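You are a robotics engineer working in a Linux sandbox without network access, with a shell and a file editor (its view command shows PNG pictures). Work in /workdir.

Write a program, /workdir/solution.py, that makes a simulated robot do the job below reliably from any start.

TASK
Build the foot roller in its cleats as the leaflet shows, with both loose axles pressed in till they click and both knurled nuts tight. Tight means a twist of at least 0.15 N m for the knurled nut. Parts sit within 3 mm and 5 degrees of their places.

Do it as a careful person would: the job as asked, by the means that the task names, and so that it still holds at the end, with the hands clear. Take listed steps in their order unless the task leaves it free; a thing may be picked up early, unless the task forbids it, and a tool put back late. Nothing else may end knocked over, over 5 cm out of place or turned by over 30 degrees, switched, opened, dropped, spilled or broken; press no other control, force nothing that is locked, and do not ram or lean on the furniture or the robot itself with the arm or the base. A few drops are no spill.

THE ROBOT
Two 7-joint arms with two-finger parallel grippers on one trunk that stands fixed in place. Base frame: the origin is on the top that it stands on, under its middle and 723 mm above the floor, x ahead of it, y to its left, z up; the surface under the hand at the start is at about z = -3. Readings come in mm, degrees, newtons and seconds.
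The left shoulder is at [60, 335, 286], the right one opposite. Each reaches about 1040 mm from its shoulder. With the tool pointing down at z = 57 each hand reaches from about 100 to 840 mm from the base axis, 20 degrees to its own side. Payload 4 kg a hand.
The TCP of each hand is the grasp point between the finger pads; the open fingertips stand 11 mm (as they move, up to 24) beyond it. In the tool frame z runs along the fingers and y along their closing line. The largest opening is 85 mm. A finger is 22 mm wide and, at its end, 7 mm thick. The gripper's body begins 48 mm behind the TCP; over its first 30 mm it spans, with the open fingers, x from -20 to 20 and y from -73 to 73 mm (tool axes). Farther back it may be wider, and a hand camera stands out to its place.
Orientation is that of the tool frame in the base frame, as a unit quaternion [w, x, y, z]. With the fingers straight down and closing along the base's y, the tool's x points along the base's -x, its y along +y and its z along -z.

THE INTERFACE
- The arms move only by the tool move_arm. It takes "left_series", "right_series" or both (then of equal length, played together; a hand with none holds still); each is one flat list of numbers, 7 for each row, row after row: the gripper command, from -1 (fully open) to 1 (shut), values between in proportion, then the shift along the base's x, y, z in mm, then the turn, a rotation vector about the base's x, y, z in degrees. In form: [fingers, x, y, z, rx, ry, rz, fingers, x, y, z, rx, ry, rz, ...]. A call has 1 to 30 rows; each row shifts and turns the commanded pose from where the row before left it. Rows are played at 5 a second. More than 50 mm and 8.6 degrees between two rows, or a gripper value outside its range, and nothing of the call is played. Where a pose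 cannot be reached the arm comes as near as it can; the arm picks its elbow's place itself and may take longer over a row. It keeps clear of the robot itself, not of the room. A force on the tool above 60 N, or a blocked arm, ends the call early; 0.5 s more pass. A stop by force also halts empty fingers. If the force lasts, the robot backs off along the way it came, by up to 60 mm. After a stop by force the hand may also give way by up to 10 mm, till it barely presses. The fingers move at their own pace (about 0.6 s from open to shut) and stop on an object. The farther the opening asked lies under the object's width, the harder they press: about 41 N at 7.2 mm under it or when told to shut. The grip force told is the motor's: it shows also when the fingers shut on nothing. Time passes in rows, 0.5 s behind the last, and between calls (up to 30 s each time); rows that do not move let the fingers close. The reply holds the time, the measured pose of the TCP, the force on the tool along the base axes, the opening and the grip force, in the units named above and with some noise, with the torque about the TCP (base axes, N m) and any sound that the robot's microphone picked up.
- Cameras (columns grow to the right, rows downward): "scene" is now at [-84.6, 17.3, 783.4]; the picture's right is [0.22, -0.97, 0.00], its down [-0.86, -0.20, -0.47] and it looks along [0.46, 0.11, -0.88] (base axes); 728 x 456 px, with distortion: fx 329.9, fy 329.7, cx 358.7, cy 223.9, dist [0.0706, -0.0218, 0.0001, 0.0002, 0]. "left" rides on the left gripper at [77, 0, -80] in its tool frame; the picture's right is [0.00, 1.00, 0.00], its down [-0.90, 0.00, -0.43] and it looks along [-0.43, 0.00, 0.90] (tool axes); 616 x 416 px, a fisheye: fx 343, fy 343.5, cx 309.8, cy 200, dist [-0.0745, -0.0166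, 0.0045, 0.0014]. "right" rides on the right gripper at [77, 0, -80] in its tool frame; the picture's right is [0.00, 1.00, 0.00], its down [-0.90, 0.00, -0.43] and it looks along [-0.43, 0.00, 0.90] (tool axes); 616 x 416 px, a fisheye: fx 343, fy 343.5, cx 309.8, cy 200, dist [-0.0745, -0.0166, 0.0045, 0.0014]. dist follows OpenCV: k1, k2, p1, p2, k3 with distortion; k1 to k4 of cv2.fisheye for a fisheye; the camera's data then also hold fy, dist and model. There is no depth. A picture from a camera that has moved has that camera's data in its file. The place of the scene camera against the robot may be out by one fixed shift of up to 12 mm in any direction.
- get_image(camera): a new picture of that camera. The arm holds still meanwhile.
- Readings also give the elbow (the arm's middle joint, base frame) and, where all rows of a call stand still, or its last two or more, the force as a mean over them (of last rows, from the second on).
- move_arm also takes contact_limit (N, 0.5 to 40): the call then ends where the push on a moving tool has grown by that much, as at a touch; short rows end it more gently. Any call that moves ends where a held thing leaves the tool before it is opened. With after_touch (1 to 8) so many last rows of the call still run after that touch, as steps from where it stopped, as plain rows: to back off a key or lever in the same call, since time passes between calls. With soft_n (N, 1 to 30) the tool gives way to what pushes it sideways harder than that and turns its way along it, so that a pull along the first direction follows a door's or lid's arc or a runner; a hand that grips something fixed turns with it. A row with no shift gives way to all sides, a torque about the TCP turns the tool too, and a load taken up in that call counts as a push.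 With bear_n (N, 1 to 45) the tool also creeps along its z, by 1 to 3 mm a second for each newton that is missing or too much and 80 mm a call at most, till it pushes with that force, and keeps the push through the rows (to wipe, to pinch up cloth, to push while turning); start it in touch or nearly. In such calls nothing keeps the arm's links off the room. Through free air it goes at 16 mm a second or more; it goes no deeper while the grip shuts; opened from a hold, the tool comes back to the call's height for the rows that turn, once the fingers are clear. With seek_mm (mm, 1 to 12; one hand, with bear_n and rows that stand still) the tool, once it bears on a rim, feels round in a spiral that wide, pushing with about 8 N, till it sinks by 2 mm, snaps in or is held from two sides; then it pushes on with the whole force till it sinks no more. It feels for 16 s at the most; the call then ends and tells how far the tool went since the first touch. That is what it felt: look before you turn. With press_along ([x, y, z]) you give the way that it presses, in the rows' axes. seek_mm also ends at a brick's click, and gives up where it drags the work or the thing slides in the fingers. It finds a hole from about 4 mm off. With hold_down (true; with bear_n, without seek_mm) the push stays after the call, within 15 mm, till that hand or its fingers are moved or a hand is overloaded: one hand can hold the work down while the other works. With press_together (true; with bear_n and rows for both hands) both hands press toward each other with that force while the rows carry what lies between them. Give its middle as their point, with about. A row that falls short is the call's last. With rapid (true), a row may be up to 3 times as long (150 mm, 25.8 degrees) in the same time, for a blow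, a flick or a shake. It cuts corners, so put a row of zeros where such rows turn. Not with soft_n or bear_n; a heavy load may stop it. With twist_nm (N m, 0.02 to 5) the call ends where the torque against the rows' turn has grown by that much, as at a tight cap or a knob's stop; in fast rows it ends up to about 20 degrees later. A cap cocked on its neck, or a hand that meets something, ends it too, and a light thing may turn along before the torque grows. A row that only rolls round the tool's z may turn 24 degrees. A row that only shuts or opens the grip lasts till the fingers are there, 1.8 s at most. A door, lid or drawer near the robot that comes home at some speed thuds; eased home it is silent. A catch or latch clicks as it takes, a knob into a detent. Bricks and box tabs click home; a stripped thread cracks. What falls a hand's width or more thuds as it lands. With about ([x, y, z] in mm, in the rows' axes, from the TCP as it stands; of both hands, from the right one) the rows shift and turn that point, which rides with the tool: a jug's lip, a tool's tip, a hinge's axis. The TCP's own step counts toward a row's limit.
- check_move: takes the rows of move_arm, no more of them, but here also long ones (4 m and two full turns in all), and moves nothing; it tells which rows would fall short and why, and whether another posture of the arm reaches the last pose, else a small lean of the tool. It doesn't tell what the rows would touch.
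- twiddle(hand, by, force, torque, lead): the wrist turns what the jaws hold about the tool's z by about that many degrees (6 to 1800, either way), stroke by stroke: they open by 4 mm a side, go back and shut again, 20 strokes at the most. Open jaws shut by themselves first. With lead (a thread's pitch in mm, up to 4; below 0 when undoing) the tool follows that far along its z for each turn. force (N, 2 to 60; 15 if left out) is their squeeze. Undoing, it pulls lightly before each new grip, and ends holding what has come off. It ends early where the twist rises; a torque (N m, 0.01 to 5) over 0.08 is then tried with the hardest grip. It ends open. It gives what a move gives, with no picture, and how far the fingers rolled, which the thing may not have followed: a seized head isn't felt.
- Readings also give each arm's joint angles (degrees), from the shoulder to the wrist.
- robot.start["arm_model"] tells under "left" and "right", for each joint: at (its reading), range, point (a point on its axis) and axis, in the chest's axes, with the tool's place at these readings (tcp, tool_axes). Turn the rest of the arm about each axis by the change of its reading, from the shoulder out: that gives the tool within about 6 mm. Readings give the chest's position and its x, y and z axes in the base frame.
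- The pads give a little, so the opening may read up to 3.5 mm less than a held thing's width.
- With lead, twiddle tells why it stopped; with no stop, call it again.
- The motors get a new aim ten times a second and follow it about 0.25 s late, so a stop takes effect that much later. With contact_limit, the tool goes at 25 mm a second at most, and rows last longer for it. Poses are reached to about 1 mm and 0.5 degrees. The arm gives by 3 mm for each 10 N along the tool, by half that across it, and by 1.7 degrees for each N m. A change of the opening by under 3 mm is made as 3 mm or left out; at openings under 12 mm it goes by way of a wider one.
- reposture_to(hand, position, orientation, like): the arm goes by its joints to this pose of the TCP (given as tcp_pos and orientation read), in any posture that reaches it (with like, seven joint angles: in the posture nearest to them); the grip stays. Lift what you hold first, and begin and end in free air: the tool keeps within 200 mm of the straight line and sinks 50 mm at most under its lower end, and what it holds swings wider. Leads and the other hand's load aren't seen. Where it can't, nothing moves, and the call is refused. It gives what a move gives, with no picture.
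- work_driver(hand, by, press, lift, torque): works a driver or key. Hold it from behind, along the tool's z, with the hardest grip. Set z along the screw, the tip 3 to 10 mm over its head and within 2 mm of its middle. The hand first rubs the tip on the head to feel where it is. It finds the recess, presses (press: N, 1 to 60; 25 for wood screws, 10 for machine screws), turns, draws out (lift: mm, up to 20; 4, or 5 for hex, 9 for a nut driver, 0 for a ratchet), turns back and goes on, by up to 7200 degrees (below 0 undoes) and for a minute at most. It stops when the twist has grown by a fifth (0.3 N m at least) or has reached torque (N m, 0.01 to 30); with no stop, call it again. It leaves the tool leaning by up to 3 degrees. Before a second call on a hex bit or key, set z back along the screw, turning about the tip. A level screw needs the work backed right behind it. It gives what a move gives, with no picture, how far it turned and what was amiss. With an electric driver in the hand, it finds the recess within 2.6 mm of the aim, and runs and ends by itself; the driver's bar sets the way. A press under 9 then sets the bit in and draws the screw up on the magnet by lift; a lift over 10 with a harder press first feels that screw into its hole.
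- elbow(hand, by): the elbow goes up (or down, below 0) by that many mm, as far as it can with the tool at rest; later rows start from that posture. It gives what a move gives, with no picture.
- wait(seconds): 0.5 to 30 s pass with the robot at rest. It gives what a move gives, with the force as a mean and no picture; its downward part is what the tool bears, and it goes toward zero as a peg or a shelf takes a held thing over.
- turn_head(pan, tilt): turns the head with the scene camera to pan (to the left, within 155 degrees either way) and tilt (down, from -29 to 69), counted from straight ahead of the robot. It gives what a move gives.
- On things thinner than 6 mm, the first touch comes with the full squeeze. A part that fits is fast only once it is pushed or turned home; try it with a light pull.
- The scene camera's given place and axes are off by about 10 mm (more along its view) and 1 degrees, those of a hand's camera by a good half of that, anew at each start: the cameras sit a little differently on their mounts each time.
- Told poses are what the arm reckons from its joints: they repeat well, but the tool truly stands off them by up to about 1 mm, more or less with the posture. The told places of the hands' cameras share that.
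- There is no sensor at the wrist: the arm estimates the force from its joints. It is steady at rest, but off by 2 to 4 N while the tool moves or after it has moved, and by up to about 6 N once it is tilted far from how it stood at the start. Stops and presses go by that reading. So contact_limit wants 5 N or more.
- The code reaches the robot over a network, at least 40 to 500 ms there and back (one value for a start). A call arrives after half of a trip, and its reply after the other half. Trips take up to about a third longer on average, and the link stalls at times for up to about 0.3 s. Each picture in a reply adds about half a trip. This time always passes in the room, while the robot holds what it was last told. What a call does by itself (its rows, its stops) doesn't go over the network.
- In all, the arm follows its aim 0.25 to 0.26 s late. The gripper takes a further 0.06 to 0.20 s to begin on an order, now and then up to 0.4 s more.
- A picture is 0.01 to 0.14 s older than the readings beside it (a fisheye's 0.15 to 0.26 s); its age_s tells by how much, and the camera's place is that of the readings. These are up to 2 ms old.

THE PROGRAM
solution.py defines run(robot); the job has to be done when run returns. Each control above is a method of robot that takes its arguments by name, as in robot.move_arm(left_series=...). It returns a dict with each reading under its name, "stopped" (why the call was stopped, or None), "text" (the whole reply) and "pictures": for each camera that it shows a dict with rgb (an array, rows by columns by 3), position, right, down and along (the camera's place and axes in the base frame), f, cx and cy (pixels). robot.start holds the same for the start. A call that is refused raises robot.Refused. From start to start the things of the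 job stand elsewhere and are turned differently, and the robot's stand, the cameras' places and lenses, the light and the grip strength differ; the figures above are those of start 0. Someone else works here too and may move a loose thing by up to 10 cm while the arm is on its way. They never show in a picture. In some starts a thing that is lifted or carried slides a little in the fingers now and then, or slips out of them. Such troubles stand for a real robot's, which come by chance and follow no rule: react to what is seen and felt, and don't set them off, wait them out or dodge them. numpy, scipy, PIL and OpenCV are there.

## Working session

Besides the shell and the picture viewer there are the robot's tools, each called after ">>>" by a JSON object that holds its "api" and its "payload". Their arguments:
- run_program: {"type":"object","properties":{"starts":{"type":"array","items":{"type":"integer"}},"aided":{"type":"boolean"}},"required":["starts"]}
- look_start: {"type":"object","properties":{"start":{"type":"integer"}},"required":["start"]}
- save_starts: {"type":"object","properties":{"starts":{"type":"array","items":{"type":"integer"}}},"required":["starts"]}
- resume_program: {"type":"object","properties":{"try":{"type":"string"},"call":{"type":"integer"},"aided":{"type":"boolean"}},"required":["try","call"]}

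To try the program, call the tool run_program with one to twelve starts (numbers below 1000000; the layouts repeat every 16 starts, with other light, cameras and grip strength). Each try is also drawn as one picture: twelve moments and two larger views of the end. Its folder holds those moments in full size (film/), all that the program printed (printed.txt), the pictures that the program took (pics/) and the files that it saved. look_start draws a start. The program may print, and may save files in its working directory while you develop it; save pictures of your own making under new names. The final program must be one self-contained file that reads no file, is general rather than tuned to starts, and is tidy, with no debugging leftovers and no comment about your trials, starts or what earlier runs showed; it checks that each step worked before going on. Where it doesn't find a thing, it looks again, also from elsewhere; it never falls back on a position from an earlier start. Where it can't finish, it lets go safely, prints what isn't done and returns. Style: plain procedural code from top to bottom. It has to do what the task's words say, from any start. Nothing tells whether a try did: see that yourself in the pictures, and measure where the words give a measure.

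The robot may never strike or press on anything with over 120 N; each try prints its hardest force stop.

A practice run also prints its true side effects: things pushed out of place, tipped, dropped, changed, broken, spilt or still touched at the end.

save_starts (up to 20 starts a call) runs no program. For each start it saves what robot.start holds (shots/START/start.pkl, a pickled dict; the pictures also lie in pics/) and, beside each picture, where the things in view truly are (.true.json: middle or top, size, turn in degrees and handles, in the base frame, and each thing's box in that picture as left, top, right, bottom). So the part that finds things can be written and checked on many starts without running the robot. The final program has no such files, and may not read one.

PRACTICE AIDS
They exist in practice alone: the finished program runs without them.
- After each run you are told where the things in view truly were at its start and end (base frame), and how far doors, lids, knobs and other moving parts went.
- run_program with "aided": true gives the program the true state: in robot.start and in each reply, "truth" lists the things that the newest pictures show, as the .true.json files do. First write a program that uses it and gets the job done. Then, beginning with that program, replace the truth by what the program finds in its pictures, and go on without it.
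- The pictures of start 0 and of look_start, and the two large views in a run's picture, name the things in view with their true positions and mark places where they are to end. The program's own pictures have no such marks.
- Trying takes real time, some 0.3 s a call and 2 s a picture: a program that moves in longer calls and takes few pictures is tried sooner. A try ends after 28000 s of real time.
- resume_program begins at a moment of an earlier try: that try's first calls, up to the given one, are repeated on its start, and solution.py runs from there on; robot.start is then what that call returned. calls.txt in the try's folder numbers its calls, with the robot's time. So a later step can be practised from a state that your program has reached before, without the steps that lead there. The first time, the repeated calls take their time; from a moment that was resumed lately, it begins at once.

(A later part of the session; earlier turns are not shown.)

```bash
cd /workdir; cat src/40_mat.py src/45_calib.py; cat src/55_survey.py
```

```text
# ------------------------------------------------------------------ the mat and the cleats

def find_mat(view):
    """The green mat as a rectangle: x away from the robot, y along its length."""
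    cells = grid(np.arange(90, 760, 3.0), np.arange(-750, 900, 3.0), 10)
    pixels = project(view, cells)
    bright = sample(view.green, pixels)
    lit = (bright > 0.4 * np.median(bright)) & (sample(view.warmth, pixels) < 0.25)
    green = ndimage.median_filter(sample(view.greenness, pixels), 5)
    low, high = np.percentile(green[lit], [45, 92])
    labels, _ = ndimage.label(ndimage.binary_opening(lit & (green > (low + high) / 2), None, 3))
    sizes = np.bincount(labels.ravel(), labels.ravel() > 0)
    mask = sizes[labels] > 0.1 * sizes.max()
    if high - low < 0.06 or mask.sum() < 1000:
        return None
    centre, (span, depth), angle = cv2.minAreaRect(cells[mask][:, :2].astype(np.float32))
    if span < depth:
        span, depth, angle = depth, span, angle + 90
    if not (620 < span < 930 and 260 < depth < 390):
        return None
    yaw = wrap(angle + 90, 180)
    return Record(centre=np.array([*centre, 10.0]), axes=about_z(yaw), yaw=yaw,
                  half=np.array([depth, span]) / 2)


def find_cleats(view, mat):
    """The middle of the dark cheek that has a pale cleat along either side."""
    cells = from_frame(mat, grid(np.arange(-200, 200, 2.0), np.arange(-420, 420, 2.0), 14))
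    pixels = project(view, cells)
    warm = np.clip(sample(view.warmth, pixels) / 0.3, 0, 1)
    green = sample(view.green, pixels)
    pale = np.clip(green / np.median(green), 0, 1.3)
    cheek = ndimage.uniform_filter(warm, (112, 15))
    middle = ndimage.uniform_filter(pale, (64, 15))
    strip = ndimage.maximum_filter(ndimage.uniform_filter(warm * pale, (64, 3)), (1, 4))
    score = cheek**4 * (np.minimum(np.roll(strip, 14, 1), np.roll(strip, -14, 1)) - middle)
    row, column = np.unravel_index(np.argmax(score), score.shape)
    if score[row, column] < 0.04:
        return None
    along = largest_patch(ndimage.uniform_filter(warm, (3, 19))[:, column] > 0.65)
    return cells[along, column].mean(axis=0)


# ------------------------------------------------------------------ how a hand's camera sits on its mount

def steepest(view, image, starts, ends):
    """On each line between two points, the pixel where the image rises fastest, and by how much."""
    first, last = project(view, starts), project(view, ends)
    shares = np.linspace(0, 1, 41)
    pixels = first[:, None] + shares[None, :, None] * (last - first)[:, None]
    spacing = np.mean(length(last - first)) / 40
    rise_per_pixel = ndimage.gaussian_filter1d(sample(image, pixels), 0.6 / spacing, axis=1, order=1,
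                                               mode="nearest") / spacing
    lines, best = np.arange(len(pixels)), np.argmax(rise_per_pixel, axis=1)
    return pixels[lines, best], rise_per_pixel[lines, best]


def hole_middle(view, centre, radius):
    """The pixel in the middle of a dark hole in a level face, or None if there is no round hole."""
    spokes = ring(UP, 28)
    for reach in (3.0, 2.0, 2.0):
        rim, rises = steepest(view, view.red, centre + (radius - reach) * spokes,
                              centre + (radius + reach) * spokes)
        points = on_level(view, rim, centre[2])
        centre = centre + 2 * (points - centre).mean(axis=0)
    radii = length(points - centre)
    is_round = np.std(radii) < 0.4 and abs(np.mean(radii) - radius) < 1.2
    if is_round and np.percentile(rises, 10) > 1.5 and in_sight(view, rim).all():
        return project(view, centre)
    return None


def base_holes(view, middle):
    """The pixels of the near and the far hole of the cheek in the cleats, or None."""
    frame = Record(centre=middle, axes=job.mat.axes)
    cells = from_frame(frame, grid(np.arange(-95, 95.5), np.arange(-48, 48.5)))
    shade = np.log(sample(view.red, project(view, cells)) + 1)
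    around = [ndimage.shift(shade, 9 * spoke[:2], order=0, mode="nearest") for spoke in ring(UP, 10)]
    score = np.min(around, axis=0) - ndimage.gaussian_filter(shade, 2.5)
    pair = ndimage.maximum_filter(score, 5)
    pair = np.minimum(pair[:-50], pair[50:])
    row, column = np.unravel_index(np.argmax(pair), pair.shape)
    pixels = []
    for first in (row, row + 50):
        window = np.s_[max(first - 4, 0):first + 5, max(column - 4, 0):column + 5]
        pixels.append(hole_middle(view, cells[window].reshape(-1, 3)[np.argmax(score[window])], 5.9))
    return None if any(pixel is None for pixel in pixels) else np.array(pixels)


def fit_mount(hand, sights, middle):
    """The camera's mount and the two holes that agree best with all sights (view, pixels).

    The holes are where the arm reckons them to be when it works on them.
    """
    working = posture(hand, Record(centre=middle + 90 * UP, axes=tool_axes(job.mat.yaw + 180)))
    working = sights[0][0].joints if working is None else working

    def misses(p):
        mount, errors = p[:11], p[6:11]
        holes = p[[[11, 12, 15], [13, 14, 15]]] + drift(hand, working, errors).shift
        rows = [project(remounted(view, mount), holes - drift(hand, view.joints, errors).shift) - pixels
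                for view, pixels in sights]
        return np.concatenate([p[:3] / 6, p[3:6] / 0.6, errors / 0.08, np.ravel(rows) / 0.3])

    fit = least_squares(misses, [0] * 11 + [*middle[:2], *middle], x_scale="jac")
    p = fit.x
    return Record(mount=p[:11], near=p[[11, 12, 15]], far=p[[13, 14, 15]], cost=fit.cost,
                  doubt=np.sqrt(np.diag(np.linalg.inv(fit.jac.T @ fit.jac)))[:3].max())


def sound_fit(hand, sights, middle):
    """The mount fitted without any sight that is at odds with the rest; None unless five of them agree."""
    while len(sights) >= 5:
        fit = fit_mount(hand, sights, middle)
        rests = [sights[:i] + sights[i + 1:] for i in range(len(sights))]
        costs = [fit_mount(hand, rest, middle).cost for rest in rests]
        say("mount", fit.mount, fit.near, fit.far, "cost", fit.cost, min(costs), "doubt", fit.doubt, [s[0].n for s in sights])  # DEV
        if fit.cost < min(costs) + 5:
            return fit
        sights = rests[np.argmin(costs)]
    return None


def leaflet_space(mat, margin):
    """The room that the leaflet takes, leaning back behind the middle of the mat."""
    return box(from_frame(mat, [mat.half[0] + 205, 0, 62]), mat.axes @ about_y(30),
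               np.array([110, 215, 160]) + margin)




# ------------------------------------------------------------------ getting to know the workplace

def find_workplace():
    """Finds the mat and the cleats roughly, with the head's camera. Returns the cleats' middle.

    An arm may hide one end of the mat; the cleats tell how much of it is missing.
    """
    view = make_view(job.now["pictures"]["scene"])
    for pan in (15, 0, 30, -15, 15):
        job.mat = find_mat(view)
        cleats = None if job.mat is None else find_cleats(view, job.mat)
        if cleats is not None:
            hidden = to_frame(job.mat, cleats)[1] + MAT_MIDDLE[1]
            job.mat.centre += hidden * job.mat.axes[:, 1]
            job.mat.half[1] += abs(hidden)
            job.table = job.mat.centre[2] - MAT_THICKNESS
            job.leaflet = leaflet_space(job.mat, 15)
            job.fixed = [box(job.mat.centre, job.mat.axes, [*job.mat.half, 160])]
            return cleats
        note(job.robot.turn_head(pan=pan, tilt=60))
        view = look("scene")
    raise Trouble("the mat with the cleats is not to be seen")


def view_of_cleats(hand, cleats, turn, pitch, place):
    """A picture of the cleats with the hand so turned and its camera at about this place."""
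    yaw = heading(cleats - shoulder(hand)) + 180 + turn
    return look_from(hand, [camera_pose(cleats + about_z(yaw) @ (np.array(place) * [near, near, 1] + up * UP),
                                        yaw, pitch * near)
                            for near in (1, 0.7, 0.4, 0) for up in (0, 25, 50, 90)])


def view_from_above(hand, spot, height=380):
    """A picture down on the ground from about over this spot."""
    away = unit((spot - shoulder(hand)) * [1, 1, 0])
    return look_from(hand, [camera_pose(spot + aside * away + (height + up) * UP, job.mat.yaw + 180, pitch)
                            for aside in (0, 50, -50, 100, -100, 160, -160) for up in (0, -40, 40)
                            for pitch in (-12, 0, 12)])


def views_of_half(hand, shift=0):
    """Pictures of the hand's half of the mat and of the table round it."""
    job.opening[hand] = FULL_OPENING
    spots = [(130, 70), (-40, 70), (-40, 240), (130, 240), (150, 410), (0, 430)]
    views = [view_from_above(hand, from_frame(job.mat, [x + shift, SIDE[hand] * (y + abs(shift)), 0]))
             for x, y in spots]
    return [view for view in views if view is not None]


def calibrate(hand, cleats):
    """Finds the hand camera's mount, and the base cheek as this arm has it, from the two holes.

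    Returns the pictures of this hand's half of the table, which serve for both.
    """
    _DEV.tag = "cal"  # DEV
    stands = [(90, 0, (-30, 150, 255)), (90, 25, (-110, -130, 230)), (90, -20, (-130, 0, 280)),
              (-90, -20, (-130, 0, 280)), (-90, 25, (-110, 130, 230)), (-90, 0, (-30, -150, 255))]
    views = [view_of_cleats(hand, cleats, *stand) for stand in stands[::-SIDE[hand]]]
    _DEV.tag = "survey"  # DEV
    half = views_of_half(hand)
    for turn in (0, 50, -50, None):
        sights = [(view, base_holes(view, cleats)) for view in views + half if view is not None]
        fit = sound_fit(hand, [sight for sight in sights if sight[1] is not None], cleats)
        if fit is not None and fit.doubt < (2.3 if turn is None else 1.6):
            break
        if turn is None:
            raise Trouble(f"the {hand} camera does not find the holes of the base cheek")
        views += [view_of_cleats(hand, cleats, turn, pitch, place) for _, pitch, place in stands[:3]]
    job.mount[hand] = fit.mount
    job.top[hand] = Record(centre=(fit.near + fit.far) / 2, axes=about_z(heading(fit.far - fit.near)),
                           scale=length(fit.far - fit.near) / (ROW[2] - ROW[1]))
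    return half


def agree_on_height(views):
    """Shifts both cameras along their tools till they see the base cheek at the same height."""
    level = np.mean([job.top[hand].centre[2] for hand in SIDE])
    for hand in SIDE:
        view = next(view for view in views if view.camera == hand)
        job.mount[hand][:3] += (job.top[hand].centre[2] - level) * view.tool.axes[:, 2] @ view.axes
        job.top[hand].centre[2] = level
    return [remounted(view, job.mount[view.camera]) for view in views]


def learn_workplace():
    """Finds the cleats, the mat and all loose parts."""
    cleats = find_workplace()
    views = agree_on_height(calibrate("left", cleats) + calibrate("right", cleats))
    left, right = job.top["left"], job.top["right"]
    job.scale = (left.scale + right.scale) / 2
    thickness = SIZES["cheek"][2] * job.scale
    job.base = make_part("cheek", (left.centre + right.centre - thickness * UP) / 2,
                         left.axes[:, 0] + right.axes[:, 0])
    mat = job.mat = box(from_frame(job.base, MAT_MIDDLE * job.scale), job.base.axes, MAT_SIZE / 2 * job.scale)
    mat.yaw = heading(mat.axes[:, 0])
    job.table = mat.centre[2] - MAT_THICKNESS * job.scale
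    job.leaflet = leaflet_space(mat, 3)
    job.fixed = [box(job.base.centre - thickness / 2 * UP, mat.axes, size / 2) for size in CLEATS * job.scale]
    job.fixed.append(job.base)
    job.fixed += [post(from_frame(job.base, [x * job.scale, 0, thickness / 2]), 6, STUD_HEIGHT * job.scale)
                  for x in ROW[[0, 3]]]
    say("scale", job.scale, "mat", mat.centre, mat.half, "left-right", left.centre - right.centre)  # DEV
    job.parts = find_parts(views)


def survey(shift):
    """Finds all loose parts anew, from places that are shifted against the first ones. Returns the views."""
    _DEV.tag = "survey%d" % _DEV.calls  # DEV
    hands = sorted(SIDE, key=job.parked.get)
    views = views_of_half(hands[0], shift) + views_of_half(hands[1], shift)
    job.parts = find_parts(views)
    return views


def views_round(point):
    """Pictures of the point from near by and from all sides."""
    hand = nearest_hands(point)[0]
    job.opening[hand] = FULL_OPENING
    _DEV.tag = "near%d" % _DEV.calls  # DEV
    views = [view_from_above(hand, point + job.mat.axes @ [x, y, 0], 220)
             for x, y in ((135, 0), (45, 100), (-30, 0), (45, -100))]
    return [view for view in views if view is not None]


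def inspect(part):
    """Looks again at a part that may not stand upright."""
    beside, part.doubtful = touching(part), False
    views = [mark_work(view, beside) for view in views_round(part.centre)]
    if len(views) < 2:
        return
    seen = fit_freely(part, views) if part.kind == "axle" else round_part_at(views, part.centre, beside)
    if seen is not None and seen.match > 0.3:
        if seen.axes[:, 2] @ part.axes[:, 2] < 0:
            flip(seen)
        tell_ends_apart(views, seen)
        seen.doubtful = False
        job.parts = others_than(part) + [seen]
    if seen is not None: say("   near", part.kind, part.centre, part.axes[:, 2], getattr(part, "match", 0), "->", seen.kind, seen.centre, seen.axes[:, 2], seen.match, [view.n for view in views], getattr(seen, "votes", ""))  # DEV


def look_on_things(views, kind):
    """Looks for an axle, roller or nut that has come to rest on or against other things."""
    for cloud in unexplained(views):
        say("   cloud", len(cloud), np.median(cloud, axis=0), np.ptp(cloud, axis=0))  # DEV
        views = views + views_round(np.median(cloud, axis=0))
        part = stray_part(views, kind, cloud)
        if part is not None:
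            if kind == "axle" and tilt_of(part) < 12:
                part = fit_part(make_part(kind, part.centre), views_of(views, part.centre, 9), (8, 5, 3, 2))
            tell_ends_apart(views, part)
            job.parts.append(part)
            return
```

```bash
cd /workdir; cat src/50_parts.py
```

```text
# ------------------------------------------------------------------ finding the parts

def make_part(kind, centre, axis=UP):
    """A part of this job's size. The axis points to its top; for a cheek it runs along its length."""
    size = np.array(SIZES[kind]) * job.scale
    part = (box(centre, about_z(heading(axis)), size / 2) if kind == "cheek"
            else cylinder(centre, unit(axis), size[0] / 2, size[1]))
    part.kind, part.identity, part.doubtful = kind, object(), False
    return part


def count_of(kind, things):
    return sum(thing.kind == kind for thing in things)


def tilt_of(part):
    """How far the part's bore is from upright."""
    return np.degrees(np.arccos(min(abs(part.axes[2, 2]), 1)))


def long_axis(part):
    return part.axes[:, 0 if part.kind == "cheek" else 2]


def outline(view, solid):
    """Points round the solid's outline as the view has it, and the way out from each."""
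    if len(solid.half) == 2:
        narrower, shorter = TAPERS.get(solid.kind, (0, 0))
        local = np.vstack([radius * ring(UP, 30) + end * half * UP for end in (-1, 1)
                           for radius, half in (solid.half - [narrower, 0], solid.half - [0, shorter])])
    else:
        local = solid.half * [(x, y, z) for x in (-1, 1) for y in (-1, 1) for z in (-1, 1)]
    corners = from_frame(solid, local)
    sight, toward = unit(solid.centre - view.centre), corners - view.centre
    flat = toward @ np.column_stack(across(sight)) / (toward @ sight)[:, None]
    loop = corners[cv2.convexHull(flat.astype(np.float32), returnPoints=False).ravel()]
    sides = np.roll(loop, -1, axis=0) - loop
    ends = np.cumsum(length(sides))
    at = np.arange(0.5, ends[-1], np.sqrt(ends[-1]) / 4.5)
    side = np.searchsorted(ends, at)
    points = loop[side] + sides[side] - unit(sides[side]) * (ends[side] - at)[:, None]
    out = unit(np.cross(sides[side], points - view.centre))
    return points, out * np.sign(np.sum(out * (points - solid.centre), axis=1))[:, None]


def bore_rims(view, part):
    """Points round the mouths of the part's bores that face the view, and the way in from each."""
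    normal = part.axes[:, 2] * np.sign(part.axes[:, 2] @ (view.centre - part.centre))
    places = ROW * job.scale if part.kind == "cheek" else [0.0]
    spokes = np.tile(ring(normal, 20), (len(places), 1))
    mouths = part.centre + part.half[-1] * normal + np.outer(np.repeat(places, 20), part.axes[:, 0])
    points = mouths + BORES[part.kind] / 2 * job.scale * spokes
    inward = unit(np.cross(np.cross(normal, spokes), points - view.centre))
    facing = unit(view.centre - mouths) @ normal > 0.5
    return points[facing], (inward * -np.sign(np.sum(inward * spokes, axis=1))[:, None])[facing]


def silhouette(view, solids):
    """1 where the view shows one of the solids, or comes within 2 mm of it, and 0 elsewhere."""
    mask = np.zeros(view.red.shape, np.float32)
    for solid in solids:
        points, out = outline(view, solid)
        cv2.fillPoly(mask, [project(view, points + 2 * out).round().astype(np.int32)], 1)
    return mask


def mark_work(view, others=()):
    """Marks where the view shows the work, or these other things: no outline can be told against them."""
    view.work = silhouette(view, [*job.fixed, *others])
    return view


def is_visible(view, points):
    """Which points are in sight, and not down behind the mat's edge."""
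    pixels, level = project(view, points), job.mat.centre[2]
    behind = (points[..., 2] < level - 4) & (ground_level(on_level(view, pixels, level)) > job.table)
    return in_sight(view, pixels) & ~behind


def in_the_open(view, points):
    """Which points are visible, and not in line with the work."""
    return is_visible(view, points) & (sample(view.work, project(view, points)) < 0.5)


def edges(view, points, ways, reach, onto_ground):
    """How far along each way the wood or brass ends; NaN where no such edge is seen."""
    steps = np.arange(-reach - 3, reach + 3, 0.25)
    pixels = project(view, points[:, None] + steps[:, None] * ways[:, None])
    per_pixel = 1 / np.mean(length(pixels[:, 1] - pixels[:, 0]))
    fall = -ndimage.gaussian_filter1d(sample(view.tint, pixels), 0.7 * per_pixel, axis=1, order=1)
    fall *= per_pixel * (np.abs(steps) <= reach) * in_sight(view, pixels)
    if onto_ground:
        warmth = sample(view.warmth, pixels)
        inner, outer = (np.roll(warmth, int(round(by * per_pixel)), axis=1) for by in (2, -2.5))
        fall *= (inner > outer + 0.12) & (outer < 0.1 + 0.12 * inner)
    return np.where(fall.max(axis=1) > 1.5, steps[np.argmax(fall, axis=1)], np.nan)


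def fit_part(part, views, reaches, play=(20, 20, 0.15, 0.01, 0.01, 20)):
    """The part moved onto its edges in the views, by about play (shift, turn) at the most.

    The result's "support" counts the points on its edges that the pictures bear out, and "match"
    is their share of those in sight.
    """
    fitted = Record(**vars(part))
    give = np.array([*play[:3], *np.radians(play[3:]), 0.5])
    total = np.zeros(7)
    for reach in reaches:
        rows, offsets = [], []
        for view in views:
            traces = [(*outline(view, fitted), True)]
            if part.kind in BORES and reach <= 3:
                traces.append((*bore_rims(view, fitted), False))
            for points, ways, onto_ground in traces:
                if len(points):
                    seen = in_the_open(view, points) if onto_ground else is_visible(view, points)
                    offsets.append(edges(view, points, ways, reach, onto_ground)[seen])
                    rows.append(np.column_stack([ways, np.cross(points - fitted.centre, ways),
                                                 np.ones(len(ways))])[seen])
        rows, offsets = np.vstack(rows), np.concatenate(offsets)
        expected, found = len(offsets), ~np.isnan(offsets)
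        if found.sum() < 12:
            fitted.support = fitted.match = 0.0
            break
        rows, offsets, step = rows[found], offsets[found], np.zeros(7)
        for tolerance in reach * np.array([1, 0.5, 0.3]):
            weighted = rows.T / (1 + ((offsets - rows @ step) / tolerance) ** 2)
            step = np.linalg.solve(weighted @ rows + np.diag(give**-2), weighted @ offsets - total / give**2)
        total[:6] += step[:6]
        fitted.centre = fitted.centre + step[:3]
        fitted.axes = turn_matrix(np.degrees(step[3:6])) @ fitted.axes
        fitted.support = np.sum(np.abs(offsets - rows @ step) < 0.7) * (abs(step[6]) < 1.2)
        fitted.match = fitted.support / expected
        fitted.grow = step[6]  # DEV
    return fitted


def fit_freely(part, views):
    return fit_part(part, views, (8, 6, 4, 3, 2), (20, 20, 20, 30, 30, 30))


def ground_level(points):
    """The height of the mat, or else the table, under the points."""
    on_mat = (np.abs(to_frame(job.mat, points)[..., :2]) < job.mat.half).all(axis=-1)
    return np.where(on_mat, job.mat.centre[2], job.table)


def occupied(views, cells, heights):
    """Which cells look like wood or brass, at these heights, in nearly all views that show them."""
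    seen, warm = np.zeros((2, *cells.shape[:-1]))
    for height in heights:
        points = cells + height * UP
        for view in views:
            pixels = project(view, points)
            shown = in_sight(view, pixels) & (unit(view.centre - points)[..., 2] > 0.6)
            warmth = sample(view.warmth, pixels[shown])
            seen[shown] += ~np.isnan(warmth)
            warm[shown] += warmth > 0.16
    return (warm >= 2 * len(heights)) & (warm > 0.79 * seen) & (distance(job.leaflet, cells) > 0)


def views_of(views, point, count=5):
    """The nearest views that show the point with some room round it."""
    near = point + 22 * ring(UP, 6)
    showing = [view for view in views if in_sight(view, project(view, near)).all()]
    return sorted(showing, key=lambda view: length(view.centre - point))[:count]


def hue(views, point):
    """How yellow (above 0) or red the thing at the point is, against the bare table."""
    hues = []
    for view in views:
        spokes = ring(unit(point - view.centre), 12)
        own = project(view, point + np.vstack([5 * spokes, 9 * spokes]))
        near = point + np.vstack([radius * ring(UP, 16) for radius in (35, 50)])
        bare = sample(view.warmth, project(view, near)) < 0.15
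        if bare.any():
            ground = sample(view.greenness, project(view, near)) - 0.12 * (ground_level(near) > job.table)
            hues.append(np.median((sample(view.greenness, own) - np.median(ground[bare]))
                                  / np.maximum(sample(view.warmth, own), 0.2)))
    return np.median(hues) if hues else 0.0


def resting(kind, point, axis=UP, level=None):
    """A round part that rests with its axis so on this level, or else on the ground at the point."""
    part = make_part(kind, point, axis)
    slant = np.radians(tilt_of(part))
    height = part.half @ [np.sin(slant), np.cos(slant)]
    part.centre = np.array([*point[:2], height + (ground_level(point) if level is None else level)])
    return part


def settled(part):
    """The part set squarely on the ground, if it seems to stand or lie nearly so."""
    if part.kind != "cheek":
        square = part.axes[:, 2] * (UP if tilt_of(part) < 45 else 1 - UP)
        return part if 8 < tilt_of(part) < 82 else resting(part.kind, part.centre, square)
    flat = make_part("cheek", [*part.centre[:2], ground_level(part.centre) + part.half[2]], part.axes[:, 0])
    ends = part.centre[2] + np.array([-1, 1]) * part.half[0] * part.axes[2, 0]
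    return flat if tilt_of(part) < 10 and np.abs(ends - flat.centre[2]).max() < 5 else part


def ways_to_rest(kind, point, beside=()):
    """A part at this point standing on end, lying on its side, and tipped off any step beside it.

    It rests on the ground, or on top of one of the things beside the point.
    """
    spokes = ring(UP, 12) @ job.mat.axes.T
    tops = [solid.centre[2] + solid.half[-1] for solid in beside
            if distance(solid, [*point[:2], solid.centre[2]]) < 3]
    ways = []
    for level in {*ground_level(point + 10 * spokes), *tops}:
        axes = [UP, *spokes[:6]]
        raised = ~clear_of([mat_solid(), *job.fixed, *beside], [*point[:2], level + 5] + 30 * spokes, 0)
        if raised.any():
            off = -unit(spokes[raised].sum(axis=0))
            axes += [UP + np.tan(np.radians(tilt)) * off for tilt in (26, 36, 46, -56)]
        ways += [resting(kind, point, axis, level) for axis in axes]
    return ways


def red_limit(hues):
    """The hue that parts the red, fluted rollers from the pale parts: each are about half of all."""
    middle = np.sort(hues)[len(hues) // 4:len(hues) - len(hues) // 4]
    widest = np.argmax(np.diff(middle))
    return middle[widest:widest + 2].mean()


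def likelihood(part):
    """A fitted part's match; a little more if it stands upright, and less if it reaches into the mat."""
    sunk = max(-2 - gap(part_balls(part), [mat_solid()]), 0)
    return part.match + 0.04 * (tilt_of(part) < 8) - 0.04 * sunk


def round_part_at(views, point, beside=()):
    """The roller or nut that best explains the views at this place, however it lies; or None.

    It is "doubtful" unless it clearly stands upright.
    """
    views = views_of(views, point)
    kinds = {"fluted"} if hue(views, point) < job.red_limit else {"grooved", "nut"}
    kinds &= {step.kind for step in job.steps}
    if len(views) < 2 or not kinds:
        return None
    tried = [fit_part(part, views, (8, 5, 3, 2))
             for kind in kinds for part in ways_to_rest(kind, point, beside)]
    best = max(tried, key=likelihood)
    best.doubtful = any(tilt_of(part) > 8 and likelihood(part) > likelihood(best) - 0.16 for part in tried)
    return best


def flip(part):
    part.axes = part.axes @ about_y(180)


def hole_at_top(views, nut):
    """Whether the end that is taken for the nut's top is the one that is dark in the middle."""
    votes = []
    for view in views_of(views, nut.centre, 8):
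        facing = unit(view.centre - nut.centre) @ nut.axes[:, 2]
        normal = nut.axes[:, 2] * np.sign(facing)
        face = nut.centre + nut.half[1] * normal
        if unit(view.centre - face) @ normal > 0.4:
            middle, rim = (sample(view.green, project(view, face + radius * ring(normal, 12)))
                           for radius in (2.2, 8))
            shade = np.percentile(middle, 25) / np.median(rim)
            votes.append(facing * np.clip((0.8 - shade) / 0.15, -1, 2))
    nut.votes = np.array(votes)  # DEV
    return sum(votes) > 0.4


def width_at(view, axle, along):
    """How wide the axle looks so far from its middle; NaN unless it has bare ground on both sides."""
    aside = unit(np.cross(axle.axes[:, 2], view.centre - axle.centre))
    frame = Record(centre=axle.centre, axes=np.column_stack([axle.axes[:, 2], aside, UP]))
    pixels = project(view, from_frame(frame, grid(along + np.arange(-1.5, 2), np.arange(-10, 10.1, 0.25))))
    profile = sample(view.tint, pixels).mean(axis=0)
    wood = profile > (profile.max() + min(profile[[0, -1]])) / 2
    alone = in_sight(view, pixels).all() and (sample(view.warmth, pixels[:, [0, -1]]) < 0.2).all()
    return 0.25 * wood.sum() if alone else np.nan


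def blunt_at_top(views, axle):
    """Whether the end that is taken for the axle's top is the blunt one, not the tapered one."""
    end = axle.half[1] - 3
    votes = [width_at(view, axle, end) - width_at(view, axle, -end) for view in views_of(views, axle.centre)]
    axle.votes = np.array(votes)  # DEV
    return np.nansum(np.clip(votes, -1, 1)) > 0


def tell_ends_apart(views, part):
    """Makes the axis of a nut, or of an axle that has fallen over, point to its top."""
    if ((part.kind == "nut" and hole_at_top(views, part))
            or (part.kind == "axle" and tilt_of(part) > 8 and blunt_at_top(views, part))):
        flip(part)


def long_part_in(views, cells, mask, kind):
    """The cheek, or an axle, that lies flat within the mask; or None."""
    span, breadth = np.sort(SIZES[kind])[::-1][:2] * job.scale
    offsets = grid(np.arange(-120, 121, CELL), np.arange(-120, 121, CELL))
    best = (0.6, None, None)
    for yaw in range(0, 180, 3):
        along, aside = np.abs(offsets @ about_z(yaw)).transpose(2, 0, 1)[:2]
        inside = (along < span / 2) & (aside < breadth / 2 - 1)
        beside = (along < span / 2 + 14) & (aside < breadth / 2 + 14) & ~inside
        shape = (inside / inside.sum() - 0.4 * beside / beside.sum()).astype(np.float32)
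        score = cv2.filter2D(mask.astype(np.float32), -1, shape, borderType=cv2.BORDER_CONSTANT)
        if score.max() > best[0]:
            best = (score.max(), cells[score > score.max() - 1e-4][0], yaw + job.mat.yaw)
    _, centre, yaw = best
    if centre is None or len(views_of(views, centre)) < 2:
        return None
    part = fit_freely(make_part(kind, centre, about_z(yaw)[:, 0]), views_of(views, centre))
    part.doubtful = kind == "axle"
    if part.match < 0.35:
        return None
    say("   long", kind, part.centre, part.axes[2], part.match)  # DEV
    return settled(part) if kind == "cheek" else part


def peaks(cells, mask, least):
    """The middles of the mask's round patches that are at least so far from its border."""
    depth = ndimage.gaussian_filter(ndimage.distance_transform_edt(mask), 1) * CELL
    found = []
    while depth.max() > least and len(found) < 40:
        found.append(cells.reshape(-1, 3)[np.argmax(depth)])
        depth[length(cells[..., :2] - found[-1][:2]) < depth.max() + 11] = 0
    return found


def clear_of(solids, cells, margin):
    mask = np.ones(cells.shape[:-1], bool)
    for solid in solids:
        mask &= distance(solid, cells) > margin
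    return mask


def standing_axles(views, cells):
    """The axles that stand upright. A socket round one's foot tells its place best, and is noted."""
    axles = []
    mask = occupied(views, cells, (40, 65, 90, 115)) & (distance(job.base, cells) > 15)
    for point in peaks(cells, mask, 2.2):
        near = views_of(views, point + 70 * UP, 6)
        from_aside = [view for view in near if angle_between(view.centre - point, UP) > 12]
        if len(from_aside) < 2:
            continue
        socket = fit_part(post(point, *SOCKET * job.scale), near, (8, 5, 3, 2))
        in_socket = socket.match > 0.33
        axle = fit_part(resting("axle", socket.centre if in_socket else point), from_aside, (4, 3, 2))
        say("   socket", socket.match, "axle", axle.match, len(from_aside))  # DEV
        if axle.match > (0.18 if in_socket else 0.3) and clear_of(axles, axle.centre, 15):
            axles.append(resting("axle", socket.centre) if in_socket else axle)
            if in_socket and clear_of(job.sockets, socket.centre, 3):
                job.sockets.append(socket)
    return axles


def mat_cells(beyond, mesh):
    """Cells at the level of the mat that cover it, and so much beyond its edges."""
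    return from_frame(job.mat, grid(*[np.arange(-half, half, mesh) for half in job.mat.half + beyond]))


def find_parts(views):
    """All loose parts on the mat and the table."""
    cells = mat_cells([200, 230], CELL)
    cells[..., 2] = ground_level(cells)
    views = [mark_work(view) for view in views]
    parts = standing_axles(views, cells)
    mask = ndimage.binary_closing(occupied(views, cells, [7]), iterations=4)
    cells += 7 * UP
    free = clear_of(job.fixed + job.sockets, cells, 4)
    jutting = occupied(views, cells, [MAT_THICKNESS]) & (ground_level(cells) == job.table)
    for kind in ("cheek", "axle"):
        part = long_part_in(views, cells, (mask | jutting) & free, kind)
        if part is not None:
            parts.append(part)
            free &= distance(part, cells * [1, 1, 0] + part.centre * UP) > 4
    points = peaks(cells, mask & free, 6.5)
    if len(points) > 11 and len(job.steps) == len(leaflet_steps()):
        job.red_limit = red_limit([hue(views_of(views, point), point) for point in points])
        say("   hues", np.sort([hue(views_of(views, point), point) for point in points]), job.red_limit)  # DEV
    found = filter(None, (round_part_at(views, point) for point in points))
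    for part in sorted(found, key=lambda part: -part.match):
        spare = count_of(part.kind, parts) >= count_of(part.kind, job.steps)
        if part.match > (0.45 if spare else 0.25) and clear_of(parts + job.fixed, part.centre, 6):
            part.hue = hue(views_of(views, part.centre), part.centre)  # DEV
            parts.append(part)
        else: say("   poor", part.kind, part.centre, "match", part.match, "grow", getattr(part, "grow", 0), "tilt", tilt_of(part))  # DEV
    for part in parts:
        tell_ends_apart(views, part)
    for part in parts: say("   seen", part.kind, part.centre, "match", getattr(part, "match", ""), "grow", getattr(part, "grow", ""), "hue", getattr(part, "hue", ""), "tilt", tilt_of(part), part.axes[:, 2] if part.kind in ONE_WAY_UP else "", getattr(part, "votes", ""))  # DEV
    return parts


def blanked(view):
    """The view without the known things, and without the leaflet and the floor beyond the table."""
    ground = on_level(view, np.indices(view.red.shape[::-1]).T, job.table)
    beyond = np.abs(to_frame(job.mat, ground)[..., 0] + 60) > job.mat.half[0] + 100
    known = silhouette(view, job.fixed + job.sockets + job.parts) > 0
    return Record(**{**vars(view), "warmth": np.where(known | beyond, np.nan, view.warmth)})


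def unexplained(views):
    """Clouds of points that look like wood or brass where no known thing is in line, largest first."""
    views = [blanked(view) for view in views]
    cells = mat_cells(100, 2 * CELL)
    space = cells + np.arange(-8, 170, 2 * CELL)[:, None, None, None] * UP
    mask = np.array([occupied(views, layer, [0]) for layer in space]) & (space[..., 2] > ground_level(cells))
    labels = ndimage.label(ndimage.binary_dilation(mask, iterations=3))[0] * mask
    sizes = np.bincount(labels[mask], minlength=1)
    return [space[labels == label] for label in np.argsort(-sizes)[:3] if sizes[label] >= 8]


def axles_through(cloud):
    """Axles that begin in the cloud and take in much of it."""
    points, half = cloud[::len(cloud) // 30 + 1], SIZES["axle"][1] / 2 * job.scale
    axles = [make_part("axle", end + half * unit(other - end), other - end)
             for end, other in product(points, points) if length(other - end) > 25]
    return sorted(axles, key=lambda axle: -np.sum(distance(axle, cloud) < 2))


def stray_part(views, kind, cloud):
    """The axle, roller or nut that best explains the cloud, on or against the things beside it; or None."""
    middle = np.median(cloud, axis=0)
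    beside = [solid for solid in job.fixed + job.sockets + job.parts if distance(solid, cloud).min() < 25]
    views = [mark_work(view, beside) for view in views_of(views, middle, 9)]
    guesses = axles_through(cloud) if kind == "axle" else [
        part for aside in (0, *12 * ring(UP, 5)) for part in ways_to_rest(kind, middle + aside, beside)]
    solids = obstacles()
    tried = [fit_freely(part, views) if kind == "axle" else fit_part(part, views, (8, 5, 3, 2))
             for part in islice((part for part in guesses if gap(part_balls(part), solids) > -7), 80) if views]
    for p in sorted(tried, key=lambda p: -p.support * p.match)[:4]: say("   stray", p.centre, p.axes[:, 2], p.support, p.match, gap(part_balls(p), solids), len(tried))  # DEV
    return max((part for part in tried if part.match > 0.3 and gap(part_balls(part), solids) > -4),
               key=lambda part: part.support * part.match, default=None)
```

```bash
cd /workdir; cat src/60_grasp.py
```

```text
# ------------------------------------------------------------------ planning a grip

def grip_pose(part, axes, offset):
    """The tool's pose that has the part's middle at this offset from the TCP."""
    return Record(centre=part.centre - axes @ offset, axes=axes)


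def top_offset(part):
    """Where the middle of an upright part lies in the tool frame when it is held for fitting."""
    return UP * (fingertips(2 * part.half[-2]) - GRIP_DEPTH[part.kind] + part.half[-1])


def has_failed(hand, pose):
    return any(grip.hand == hand and length(grip.pose.centre - pose.centre) < 20
               and length(turn_vector(grip.pose.axes.T @ pose.axes)) < 20 for grip in job.failed)


def make_grip(hand, part, axes, offset, breadth):
    """A grip that is come down on from above. Its room is below 0 if that cannot be."""
    pose, closing = grip_pose(part, axes, offset), axes[:, 1]
    way_up = unit(UP - closing[2] * closing) * (90 if part.kind == "axle" and tilt_of(part) < 45 else 55)
    grip = Record(hand=hand, part=part, pose=pose, over=shifted(pose, way_up), offset=offset,
                  breadth=breadth, opening=breadth + 14, room=-1.0)
    if (gap(body_balls(pose), [part]) > 0 and reaches(hand, pose) and reaches(hand, grip.over)
            and not has_failed(hand, pose)):
        balls = np.vstack([finger_balls(pose, grip.opening), body_balls(pose)])
        solids = obstacles(part) + fixtures(hand)
        grip.room = min(gap(balls + [*share * way_up, 0], solids) - margin
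                        for share, margin in ((0, 0), (0.5, 0), (1, 9)))
    return grip


def top_grip(hands, part):
    """The best grip from which one of the hands can fit the part as it stands, or None."""
    home = tool_axes(job.mat.yaw + 180)
    if part.kind == "cheek":
        choices = [part.axes @ tool_axes(yaw) for yaw in (0, 180)]
    elif tilt_of(part) < 8 and (part.axes[2, 2] > 0 or part.kind not in ONE_WAY_UP):
        choices = [about_z(turn) @ home for turn in range(-180, 180, 15)]
    else:
        return None
    grips = [make_grip(hand, part, axes, top_offset(part), 2 * part.half[-2])
             for hand in hands for axes in choices]
    return max((grip for grip in grips if grip.room > 1), default=None,
               key=lambda grip: (min(grip.room, 6) - length(turn_vector(grip.pose.axes.T @ home)) / 45
                                 - 3 * job.parked[grip.hand]))


def deepest_grip(hand, part, yaw, pitches, depths, breadth, off_middle):
    """The deepest grip in which the fingertips end less than these depths under the part's middle.

    Of the two pitches and depths, the first are for taking the part, the second for setting it down.
    """
    tips, slants, axes = fingertips(breadth), np.radians(pitches), tool_axes(yaw, pitches[0])
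    for ahead in np.arange(tips - 17, tips - 2.5, 1.5):
        for aside in (0, 2, -2, 4, -4) + (6, -6, 8, -8) * (part.kind in OFF_MIDDLE):
            lowest = (tips - ahead) * np.cos(slants) + 11 * np.abs(np.sin(slants)) - aside * np.sin(slants)
            if (lowest < depths).all():
                offset = np.array([aside, 0, ahead]) - off_middle @ axes
                grip = make_grip(hand, part, axes, offset, breadth)
                if grip.room > 1.5:
                    return Record(**vars(grip), then=pitches[1])
    return None


def ways_to_turn(part, lie):
    """The tool's yaw, its pitch for taking the part and for setting it down, and the breadth gripped.

    Between the two pitches the part turns about the closing line, till its top is at the angle
    lie from upright: 0, 90 or 180.
    """
    if part.kind == "cheek":
        return [(heading(part.axes[:, 0]) + turn, pitch, pitch, 2 * part.half[1])
                for turn in (0, 180) for pitch in range(-40, 41, 10)]
    radius, half = part.half
    axis = part.axes[:, 2]
    yaws = job.mat.yaw + np.arange(0, 360, 30) if tilt_of(part) < 8 else heading(axis) + np.array([0, 180])
    ways = []
    for yaw in yaws:
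        for down in [-axis] if part.kind in ONE_WAY_UP else [axis, -axis]:
            along = heading([-down[2], down @ about_z(yaw)[:, 0]])
            for goal in {wrap(lie), wrap(-lie)}:
                ways += [(yaw, pitch, wrap(pitch - along + goal), 2 * radius) for pitch in range(-65, 50, 5)]
        if lie == 90 and tilt_of(part) > 80 and part.kind != "axle":
            ways += [(yaw + 90, pitch, pitch, 2 * half) for pitch in range(-60, 50, 15)]
    return [way for way in ways if -66 < way[2] < 48]


def turning_grips(hand, part, lie):
    """Grips by which the hand can put the part down with this lie, easiest first."""
    ways = ways_to_turn(part, lie)
    ways.sort(key=lambda way: max(abs(way[1]), abs(way[2])) + abs(wrap(way[0] - 180)) / 30)
    for along in OFF_MIDDLE.get(part.kind, sorted({0, round(8 * part.axes[2, 2])}, key=abs)):
        off_middle = along * long_axis(part)
        point = part.centre + off_middle
        ground = ground_level(point + 15 * ring(UP, 8)).min()
        depths = (point[2] - ground - 0.5, part.half[0 if lie == 90 else -1] - 0.5)
        for yaw, pitch, then, breadth in ways:
            if reaches(hand, Record(centre=point + 12 * UP, axes=tool_axes(yaw, pitch))):
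                grip = deepest_grip(hand, part, yaw, (pitch, then), depths, breadth, off_middle)
                if grip is not None:
                    yield grip


def free_spots(part, lie):
    """Places on the mat with room round them, those on the part's way to the cleats first.

    An axle stands only in a socket.
    """
    others = others_than(part)
    if part.kind == "axle" and lie == 0:
        return [socket.centre - socket.half[1] * UP for socket in job.sockets
                if clear_of(others, socket.centre, 3)]
    deep, wide = job.mat.half - max(40, part.half[1] + 5)
    spots = from_frame(job.mat, grid(np.arange(-deep, deep, 30), np.arange(-wide, wide, 30))).reshape(-1, 3)
    room = np.min([distance(solid, spots + 8 * UP) for solid in job.fixed + job.sockets + others], axis=0)
    cost = length(spots - part.centre) + 0.8 * length(spots - job.base.centre) - 6 * np.minimum(room, 70)
    return [spots[i] for i in np.argsort(cost) if room[i] > 34]


def serves(hand, spot):
    """Whether the hand can come straight down on a part that stands at this spot."""
    return all(reaches(hand, Record(centre=spot + up * UP, axes=tool_axes(job.mat.yaw + 180)))
               for up in (25, 120))


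def landings(grip, spots, lie):
    """Grips at which the part can be let go again on these spots, those with the least swing first."""
    held = in_hand(grip.pose, grip.part)
    start = posture(grip.hand, grip.pose)
    for spot in spots:
        options = []
        for yaw in job.mat.yaw + np.arange(0, 360, 30):
            axes = tool_axes(yaw, grip.then)
            put = carried(Record(centre=spot, axes=axes), held)
            put.centre = spot + UP * put.half[0 if lie == 90 else -1]
            joints = posture(grip.hand, grip_pose(put, axes, grip.offset))
            if joints is not None:
                options.append((np.abs(joints - start) @ [1, 1, 1, 1, 1, 1, 0.5], axes, put))
        beside = [solid for solid in obstacles(grip.part)[2:] if distance(solid, spot) > 1]
        for _, axes, put in sorted(options, key=lambda option: option[0]):
            release = make_grip(grip.hand, put, axes, grip.offset, grip.breadth)
            if release.room > 0 and gap(part_balls(put), beside) > 9:
                yield release
                if lie != 90 and put.kind != "cheek":
                    break


def shifts(part, lie, hands):
    """Grips and landings that put the part down with this lie, within reach of one of the hands."""
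    spots = free_spots(part, lie)
    for hand in nearest_hands(part.centre):
        shared = list(islice((spot for spot in spots if serves(hand, spot)
                              and any(serves(taker, spot) for taker in hands)), 40))
        for grip in islice(turning_grips(hand, part, lie), 4):
            for release in islice(landings(grip, shared, lie), 15 if lie == 90 else 6):
                yield grip, release


def plan_shift(part, hands, below=270):
    """A grip and a landing that leave the part standing ready for one of the hands, or None.

    If need be the part first goes on its side, or a nut on its head, where it can be turned further.
    An axle that has fallen against other things first goes where both of its ends can be seen.
    """
    first = 90 if part.kind == "axle" and tilt_of(part) > 8 and touching(part) else 0
    for lie in range(first, min(below, {"cheek": 90, "nut": 270}.get(part.kind, 180)), 90):
        for grip, release in shifts(part, lie, SIDE if lie else hands):
            if plan_shift(release.part, hands, lie) if lie else top_grip(hands, release.part):
                return grip, release
    return None


# ------------------------------------------------------------------ freeing a part that is hemmed in

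def crowding(part, by, solids):
    """How much of the room that fingers and gripper need is taken up, once the part is shifted by so much."""
    probes = np.vstack([radius * ring(UP, 24) + height * UP for radius, height in
                        ((20, 3), (32, 3), (45, 3), (30, 70), (60, 70), (90, 70), (120, 70), (70, 150))])
    return min(np.sum(~clear_of(solids, part.centre + by + off * long_axis(part) + probes, 5))
               for off in OFF_MIDDLE.get(part.kind, [0])[:3])


def pushes(part, solids):
    """Level shifts that take the part past the solids to where it has more room, the best first."""
    balls, now = part_balls(part), crowding(part, 0, solids)
    yaws = [*job.mat.yaw + np.arange(0, 360, 45), *heading(long_axis(part)) + np.arange(0, 360, 90)]
    options = []
    for yaw, far in product(yaws, (30, 50, 70, 100, 130, 180)):
        by = far * about_z(yaw)[:, 0]
        swept = np.vstack([balls + [*share * by, 0] for share in np.linspace(0, 1, far // 8)])
        cost = crowding(part, by, solids) + far / 15
        if cost < now and all(gap(swept, [solid]) > min(gap(balls, [solid]), 3) - 2.5 for solid in solids):
            options.append((cost, by))
    return [by for _, by in sorted(options, key=lambda option: option[0])]


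def behind(part, by, axes, depth):
    """The pose with the shut fingertips just behind the part, and this far under its middle."""
    pose = Record(centre=part.centre - fingertips(0) * axes[:, 2], axes=axes)
    balls = finger_balls(pose, 0)
    pose = shifted(pose, (part.centre[2] - depth - np.min(balls[:, 2] - balls[:, 3])) * UP)
    while min(gap(finger_balls(shifted(pose, up * UP), 0), [part]) for up in (0, 8, 16)) < 4:
        pose = shifted(pose, -2 * unit(by))
    return pose


def ways_to_push(part):
    """Hands, with their poses and shifts, that can push the part out into the open."""
    for hand in nearest_hands(part.centre):
        solids = obstacles(part) + fixtures(hand)
        for by in pushes(part, solids):
            corners = [55 * UP, 0 * UP, by, by + 55 * UP]
            way = np.linspace(corners[:-1], corners[1:], 16).reshape(-1, 3)
            for depth, pitch, turn in product((part.half.min() / 2, 0.5), (0, -20, 20, -40, 40, -60),
                                              (0, 90, 180, 270)):
                pose = behind(part, by, tool_axes(heading(by) + turn, pitch), depth)
                balls = np.vstack([finger_balls(pose, 0), body_balls(pose) + [0, 0, 0, 5]])
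                if (all(reaches(hand, shifted(pose, corner)) for corner in corners)
                        and gap(np.vstack([balls + [*shift, 0] for shift in way]), solids) > 1.5):
                    yield hand, pose, by
                    break


def push_free(part):
    """Pushes a part that the fingers cannot get round gently out into the open. False if there is no way."""
    for hand, pose, by in islice(ways_to_push(part), 8):
        say("   push", part.kind, part.centre, by, hand, heading(pose.axes[:, 0]), angle_between(pose.axes[:, 0], UP) - 90)  # DEV
        set_fingers(hand, 0)
        if not gets_to(hand, shifted(pose, 55 * UP)):
            continue
        short = feel(hand, pose, 45, 2.5)
        if short:
            go(hand, shifted(pose, (short + 1.5) * UP))
        part.centre = part.centre + by - unit(by) * feel(hand, shifted(job.aim[hand], by), 45, 5)
        go(hand, shifted(job.aim[hand], -5 * unit(by)))
        go(hand, shifted(job.aim[hand], 55 * UP))
        return True
    return False


# ------------------------------------------------------------------ taking a part

def look_closely(grip):
    """Goes to just above the grip. Returns its part as the hand's camera has it from there."""
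    part = grip.part
    if width(grip.hand) > grip.opening + 3:
        set_fingers(grip.hand, grip.opening)
    travel(grip.hand, grip.over)
    set_fingers(grip.hand, grip.opening)
    _DEV.tag = "hover " + part.kind  # DEV
    view = mark_work(look(grip.hand), [solid for solid in touching(part) if solid.kind])
    if np.mean(in_the_open(view, outline(view, part)[0])) < (0.2 if part.kind in OFF_MIDDLE else 0.5):
        say("   blind", part.kind)  # DEV
        return part
    seen = fit_part(part, [view], (6, 4, 3, 2, 1.5))
    say("   hover", grip.hand, part.kind, seen.centre, "moved", seen.centre - part.centre, "match", seen.match, "grow", getattr(seen, "grow", 0), "grip", heading(grip.pose.axes[:, 0]), angle_between(grip.pose.axes[:, 0], UP) - 90, grip.offset, grip.room)  # DEV
    if seen.match < 0.25:
        raise Trouble(f"the {part.kind} is not where it was")
    if part.kind == "nut" and part.axes[2, 2] > 0.99 and hole_at_top([view], seen):
        flip(seen)
    return seen


def feel(hand, goal, step, slack):
    """Feels the way to the goal. Returns how far short of it something is met.

    A touch more than slack short of the goal may be an error of the arm's estimate, and is tried again.
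    """
    way = unit(goal.centre - job.aim[hand].centre)
    for _ in range(2):
        stopped = move(hand, goal, step, contact_limit=8.5)
        short = (goal.centre - tool(hand).centre) @ way if stopped else 0.0
        if short < slack or "left the tool" in stopped:
            break
    return short


def take(grip):
    """Grips the part and lifts it. False if a close look shows that it lies the other way round."""
    hand, part = grip.hand, grip.part
    job.failed.append(grip)
    seen = look_closely(grip)
    if seen.axes[:, 2] @ part.axes[:, 2] < 0:
        flip(part)
        return False
    turn = about_z(turn_vector(seen.axes @ part.axes.T)[2] if part.kind == "cheek" or tilt_of(part) > 8 else 0)
    pose = Record(centre=seen.centre + turn @ (grip.pose.centre - part.centre), axes=turn @ grip.pose.axes)
    way_up = unit(grip.over.centre - grip.pose.centre)
    go(hand, shifted(pose, grip.over.centre - grip.pose.centre - 20 * way_up))
    short = feel(hand, pose, 45, 2.5)
    if short:
        go(hand, shifted(pose, (short + 1.5) * way_up))
    if short > 2.5 or abs(set_fingers(hand, 0) - grip.breadth) > 4.5:
        set_fingers(hand, grip.opening)
        go(hand, shifted(pose, grip.over.centre - grip.pose.centre))
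        raise Trouble(f"the fingers did not get the {part.kind}")
    held = in_hand(tool(hand), seen)
    say("   held", held.centre, "width", width(hand), grip.breadth, job.now[hand + "_wrist_force"], job.now[hand + "_finger_force"])  # DEV
    held.centre[1] = 0
    held.source = Record(hand=hand, part=seen, pose=job.aim[hand], over=shifted(job.aim[hand], 55 * UP),
                         offset=grip.offset, breadth=grip.breadth, then=angle_between(pose.axes[:, 0], UP) - 90)
    job.held[hand] = held
    job.parts = others_than(part)
    job.failed.pop()
    go(hand, held.source.over)
    return True


def holds(hand):
    return job.held[hand] is not None and width(hand) > 1.2 * job.held[hand].half.min()


def lower(hand, goal, step=4.0, slack=np.inf):
    """Feels the way down to the goal with a part. Returns how far above it something is met."""
    short = feel(hand, goal, step, slack)
    if not holds(hand):
        raise Trouble("the part has slipped out of the fingers")
    return short


def seek(hand, reach):
    """Feels round this far for the hole under the held axle, and lets the axle sink into it."""
    press(hand, 10, 4, seek_mm=reach, press_along=[0, 0, -1])


def let_go(hand, z):
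    """Opens the fingers and draws them straight up to the height z."""
    if job.opening[hand] == 0:
        set_fingers(hand, width(hand) + 14)
    job.held[hand] = None
    go(hand, at_height(job.aim[hand], z))


def set_down(release):
    """Sets what the hand holds down, on the ground or into its socket, and lets go of it."""
    hand, held = release.hand, job.held[release.hand]
    job.failed.append(release)
    travel(hand, release.over)
    job.failed.pop()
    upright = tilt_of(carried(release.pose, held)) < 8
    short = lower(hand, shifted(release.pose, 0.7 * UP), slack=8)
    for reach in (5, 10):
        if held.kind == "axle" and upright and short > 15:
            seek(hand, reach)
            short = tool(hand).centre[2] - release.pose.centre[2]
            say("   socket", tool(hand).centre - release.pose.centre)  # DEV
    part = settled(carried(tool(hand), held))
    part.doubtful = part.kind == "axle" and not upright
    job.parts.append(part)
    let_go(hand, release.over.centre[2])
    rise(hand, part.centre[2] + part.half[-1] * upright + 45)


def fetch(kind, hands):
    """Gets a part of this kind into one of the hands, held from above. Returns that hand."""
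    for _ in range(12):
        parts = sorted((part for part in job.parts if part.kind == kind),
                       key=lambda part: length(part.centre - job.base.centre))
        grip = next(filter(None, (top_grip(hands, part) for part in parts)), None)
        doubtful = [part for part in (parts if grip is None else [grip.part]) if part.doubtful]
        for part in doubtful:
            inspect(part)
        if doubtful:
            continue
        if grip is not None:
            if take(grip):
                return grip.hand
            continue
        grip, release = next(filter(None, (plan_shift(part, hands) for part in parts)), (None, None))
        if grip is not None:
            say("   shift", kind, "tilt", tilt_of(grip.part), "to", release.pose.centre, grip.then)  # DEV
            if take(grip):
                set_down(release)
        elif any(push_free(part) for part in parts):
            survey(0)
        elif job.failed:
            job.failed.clear()
        else:
            break
    raise Trouble(f"no {kind} is to be had")
```

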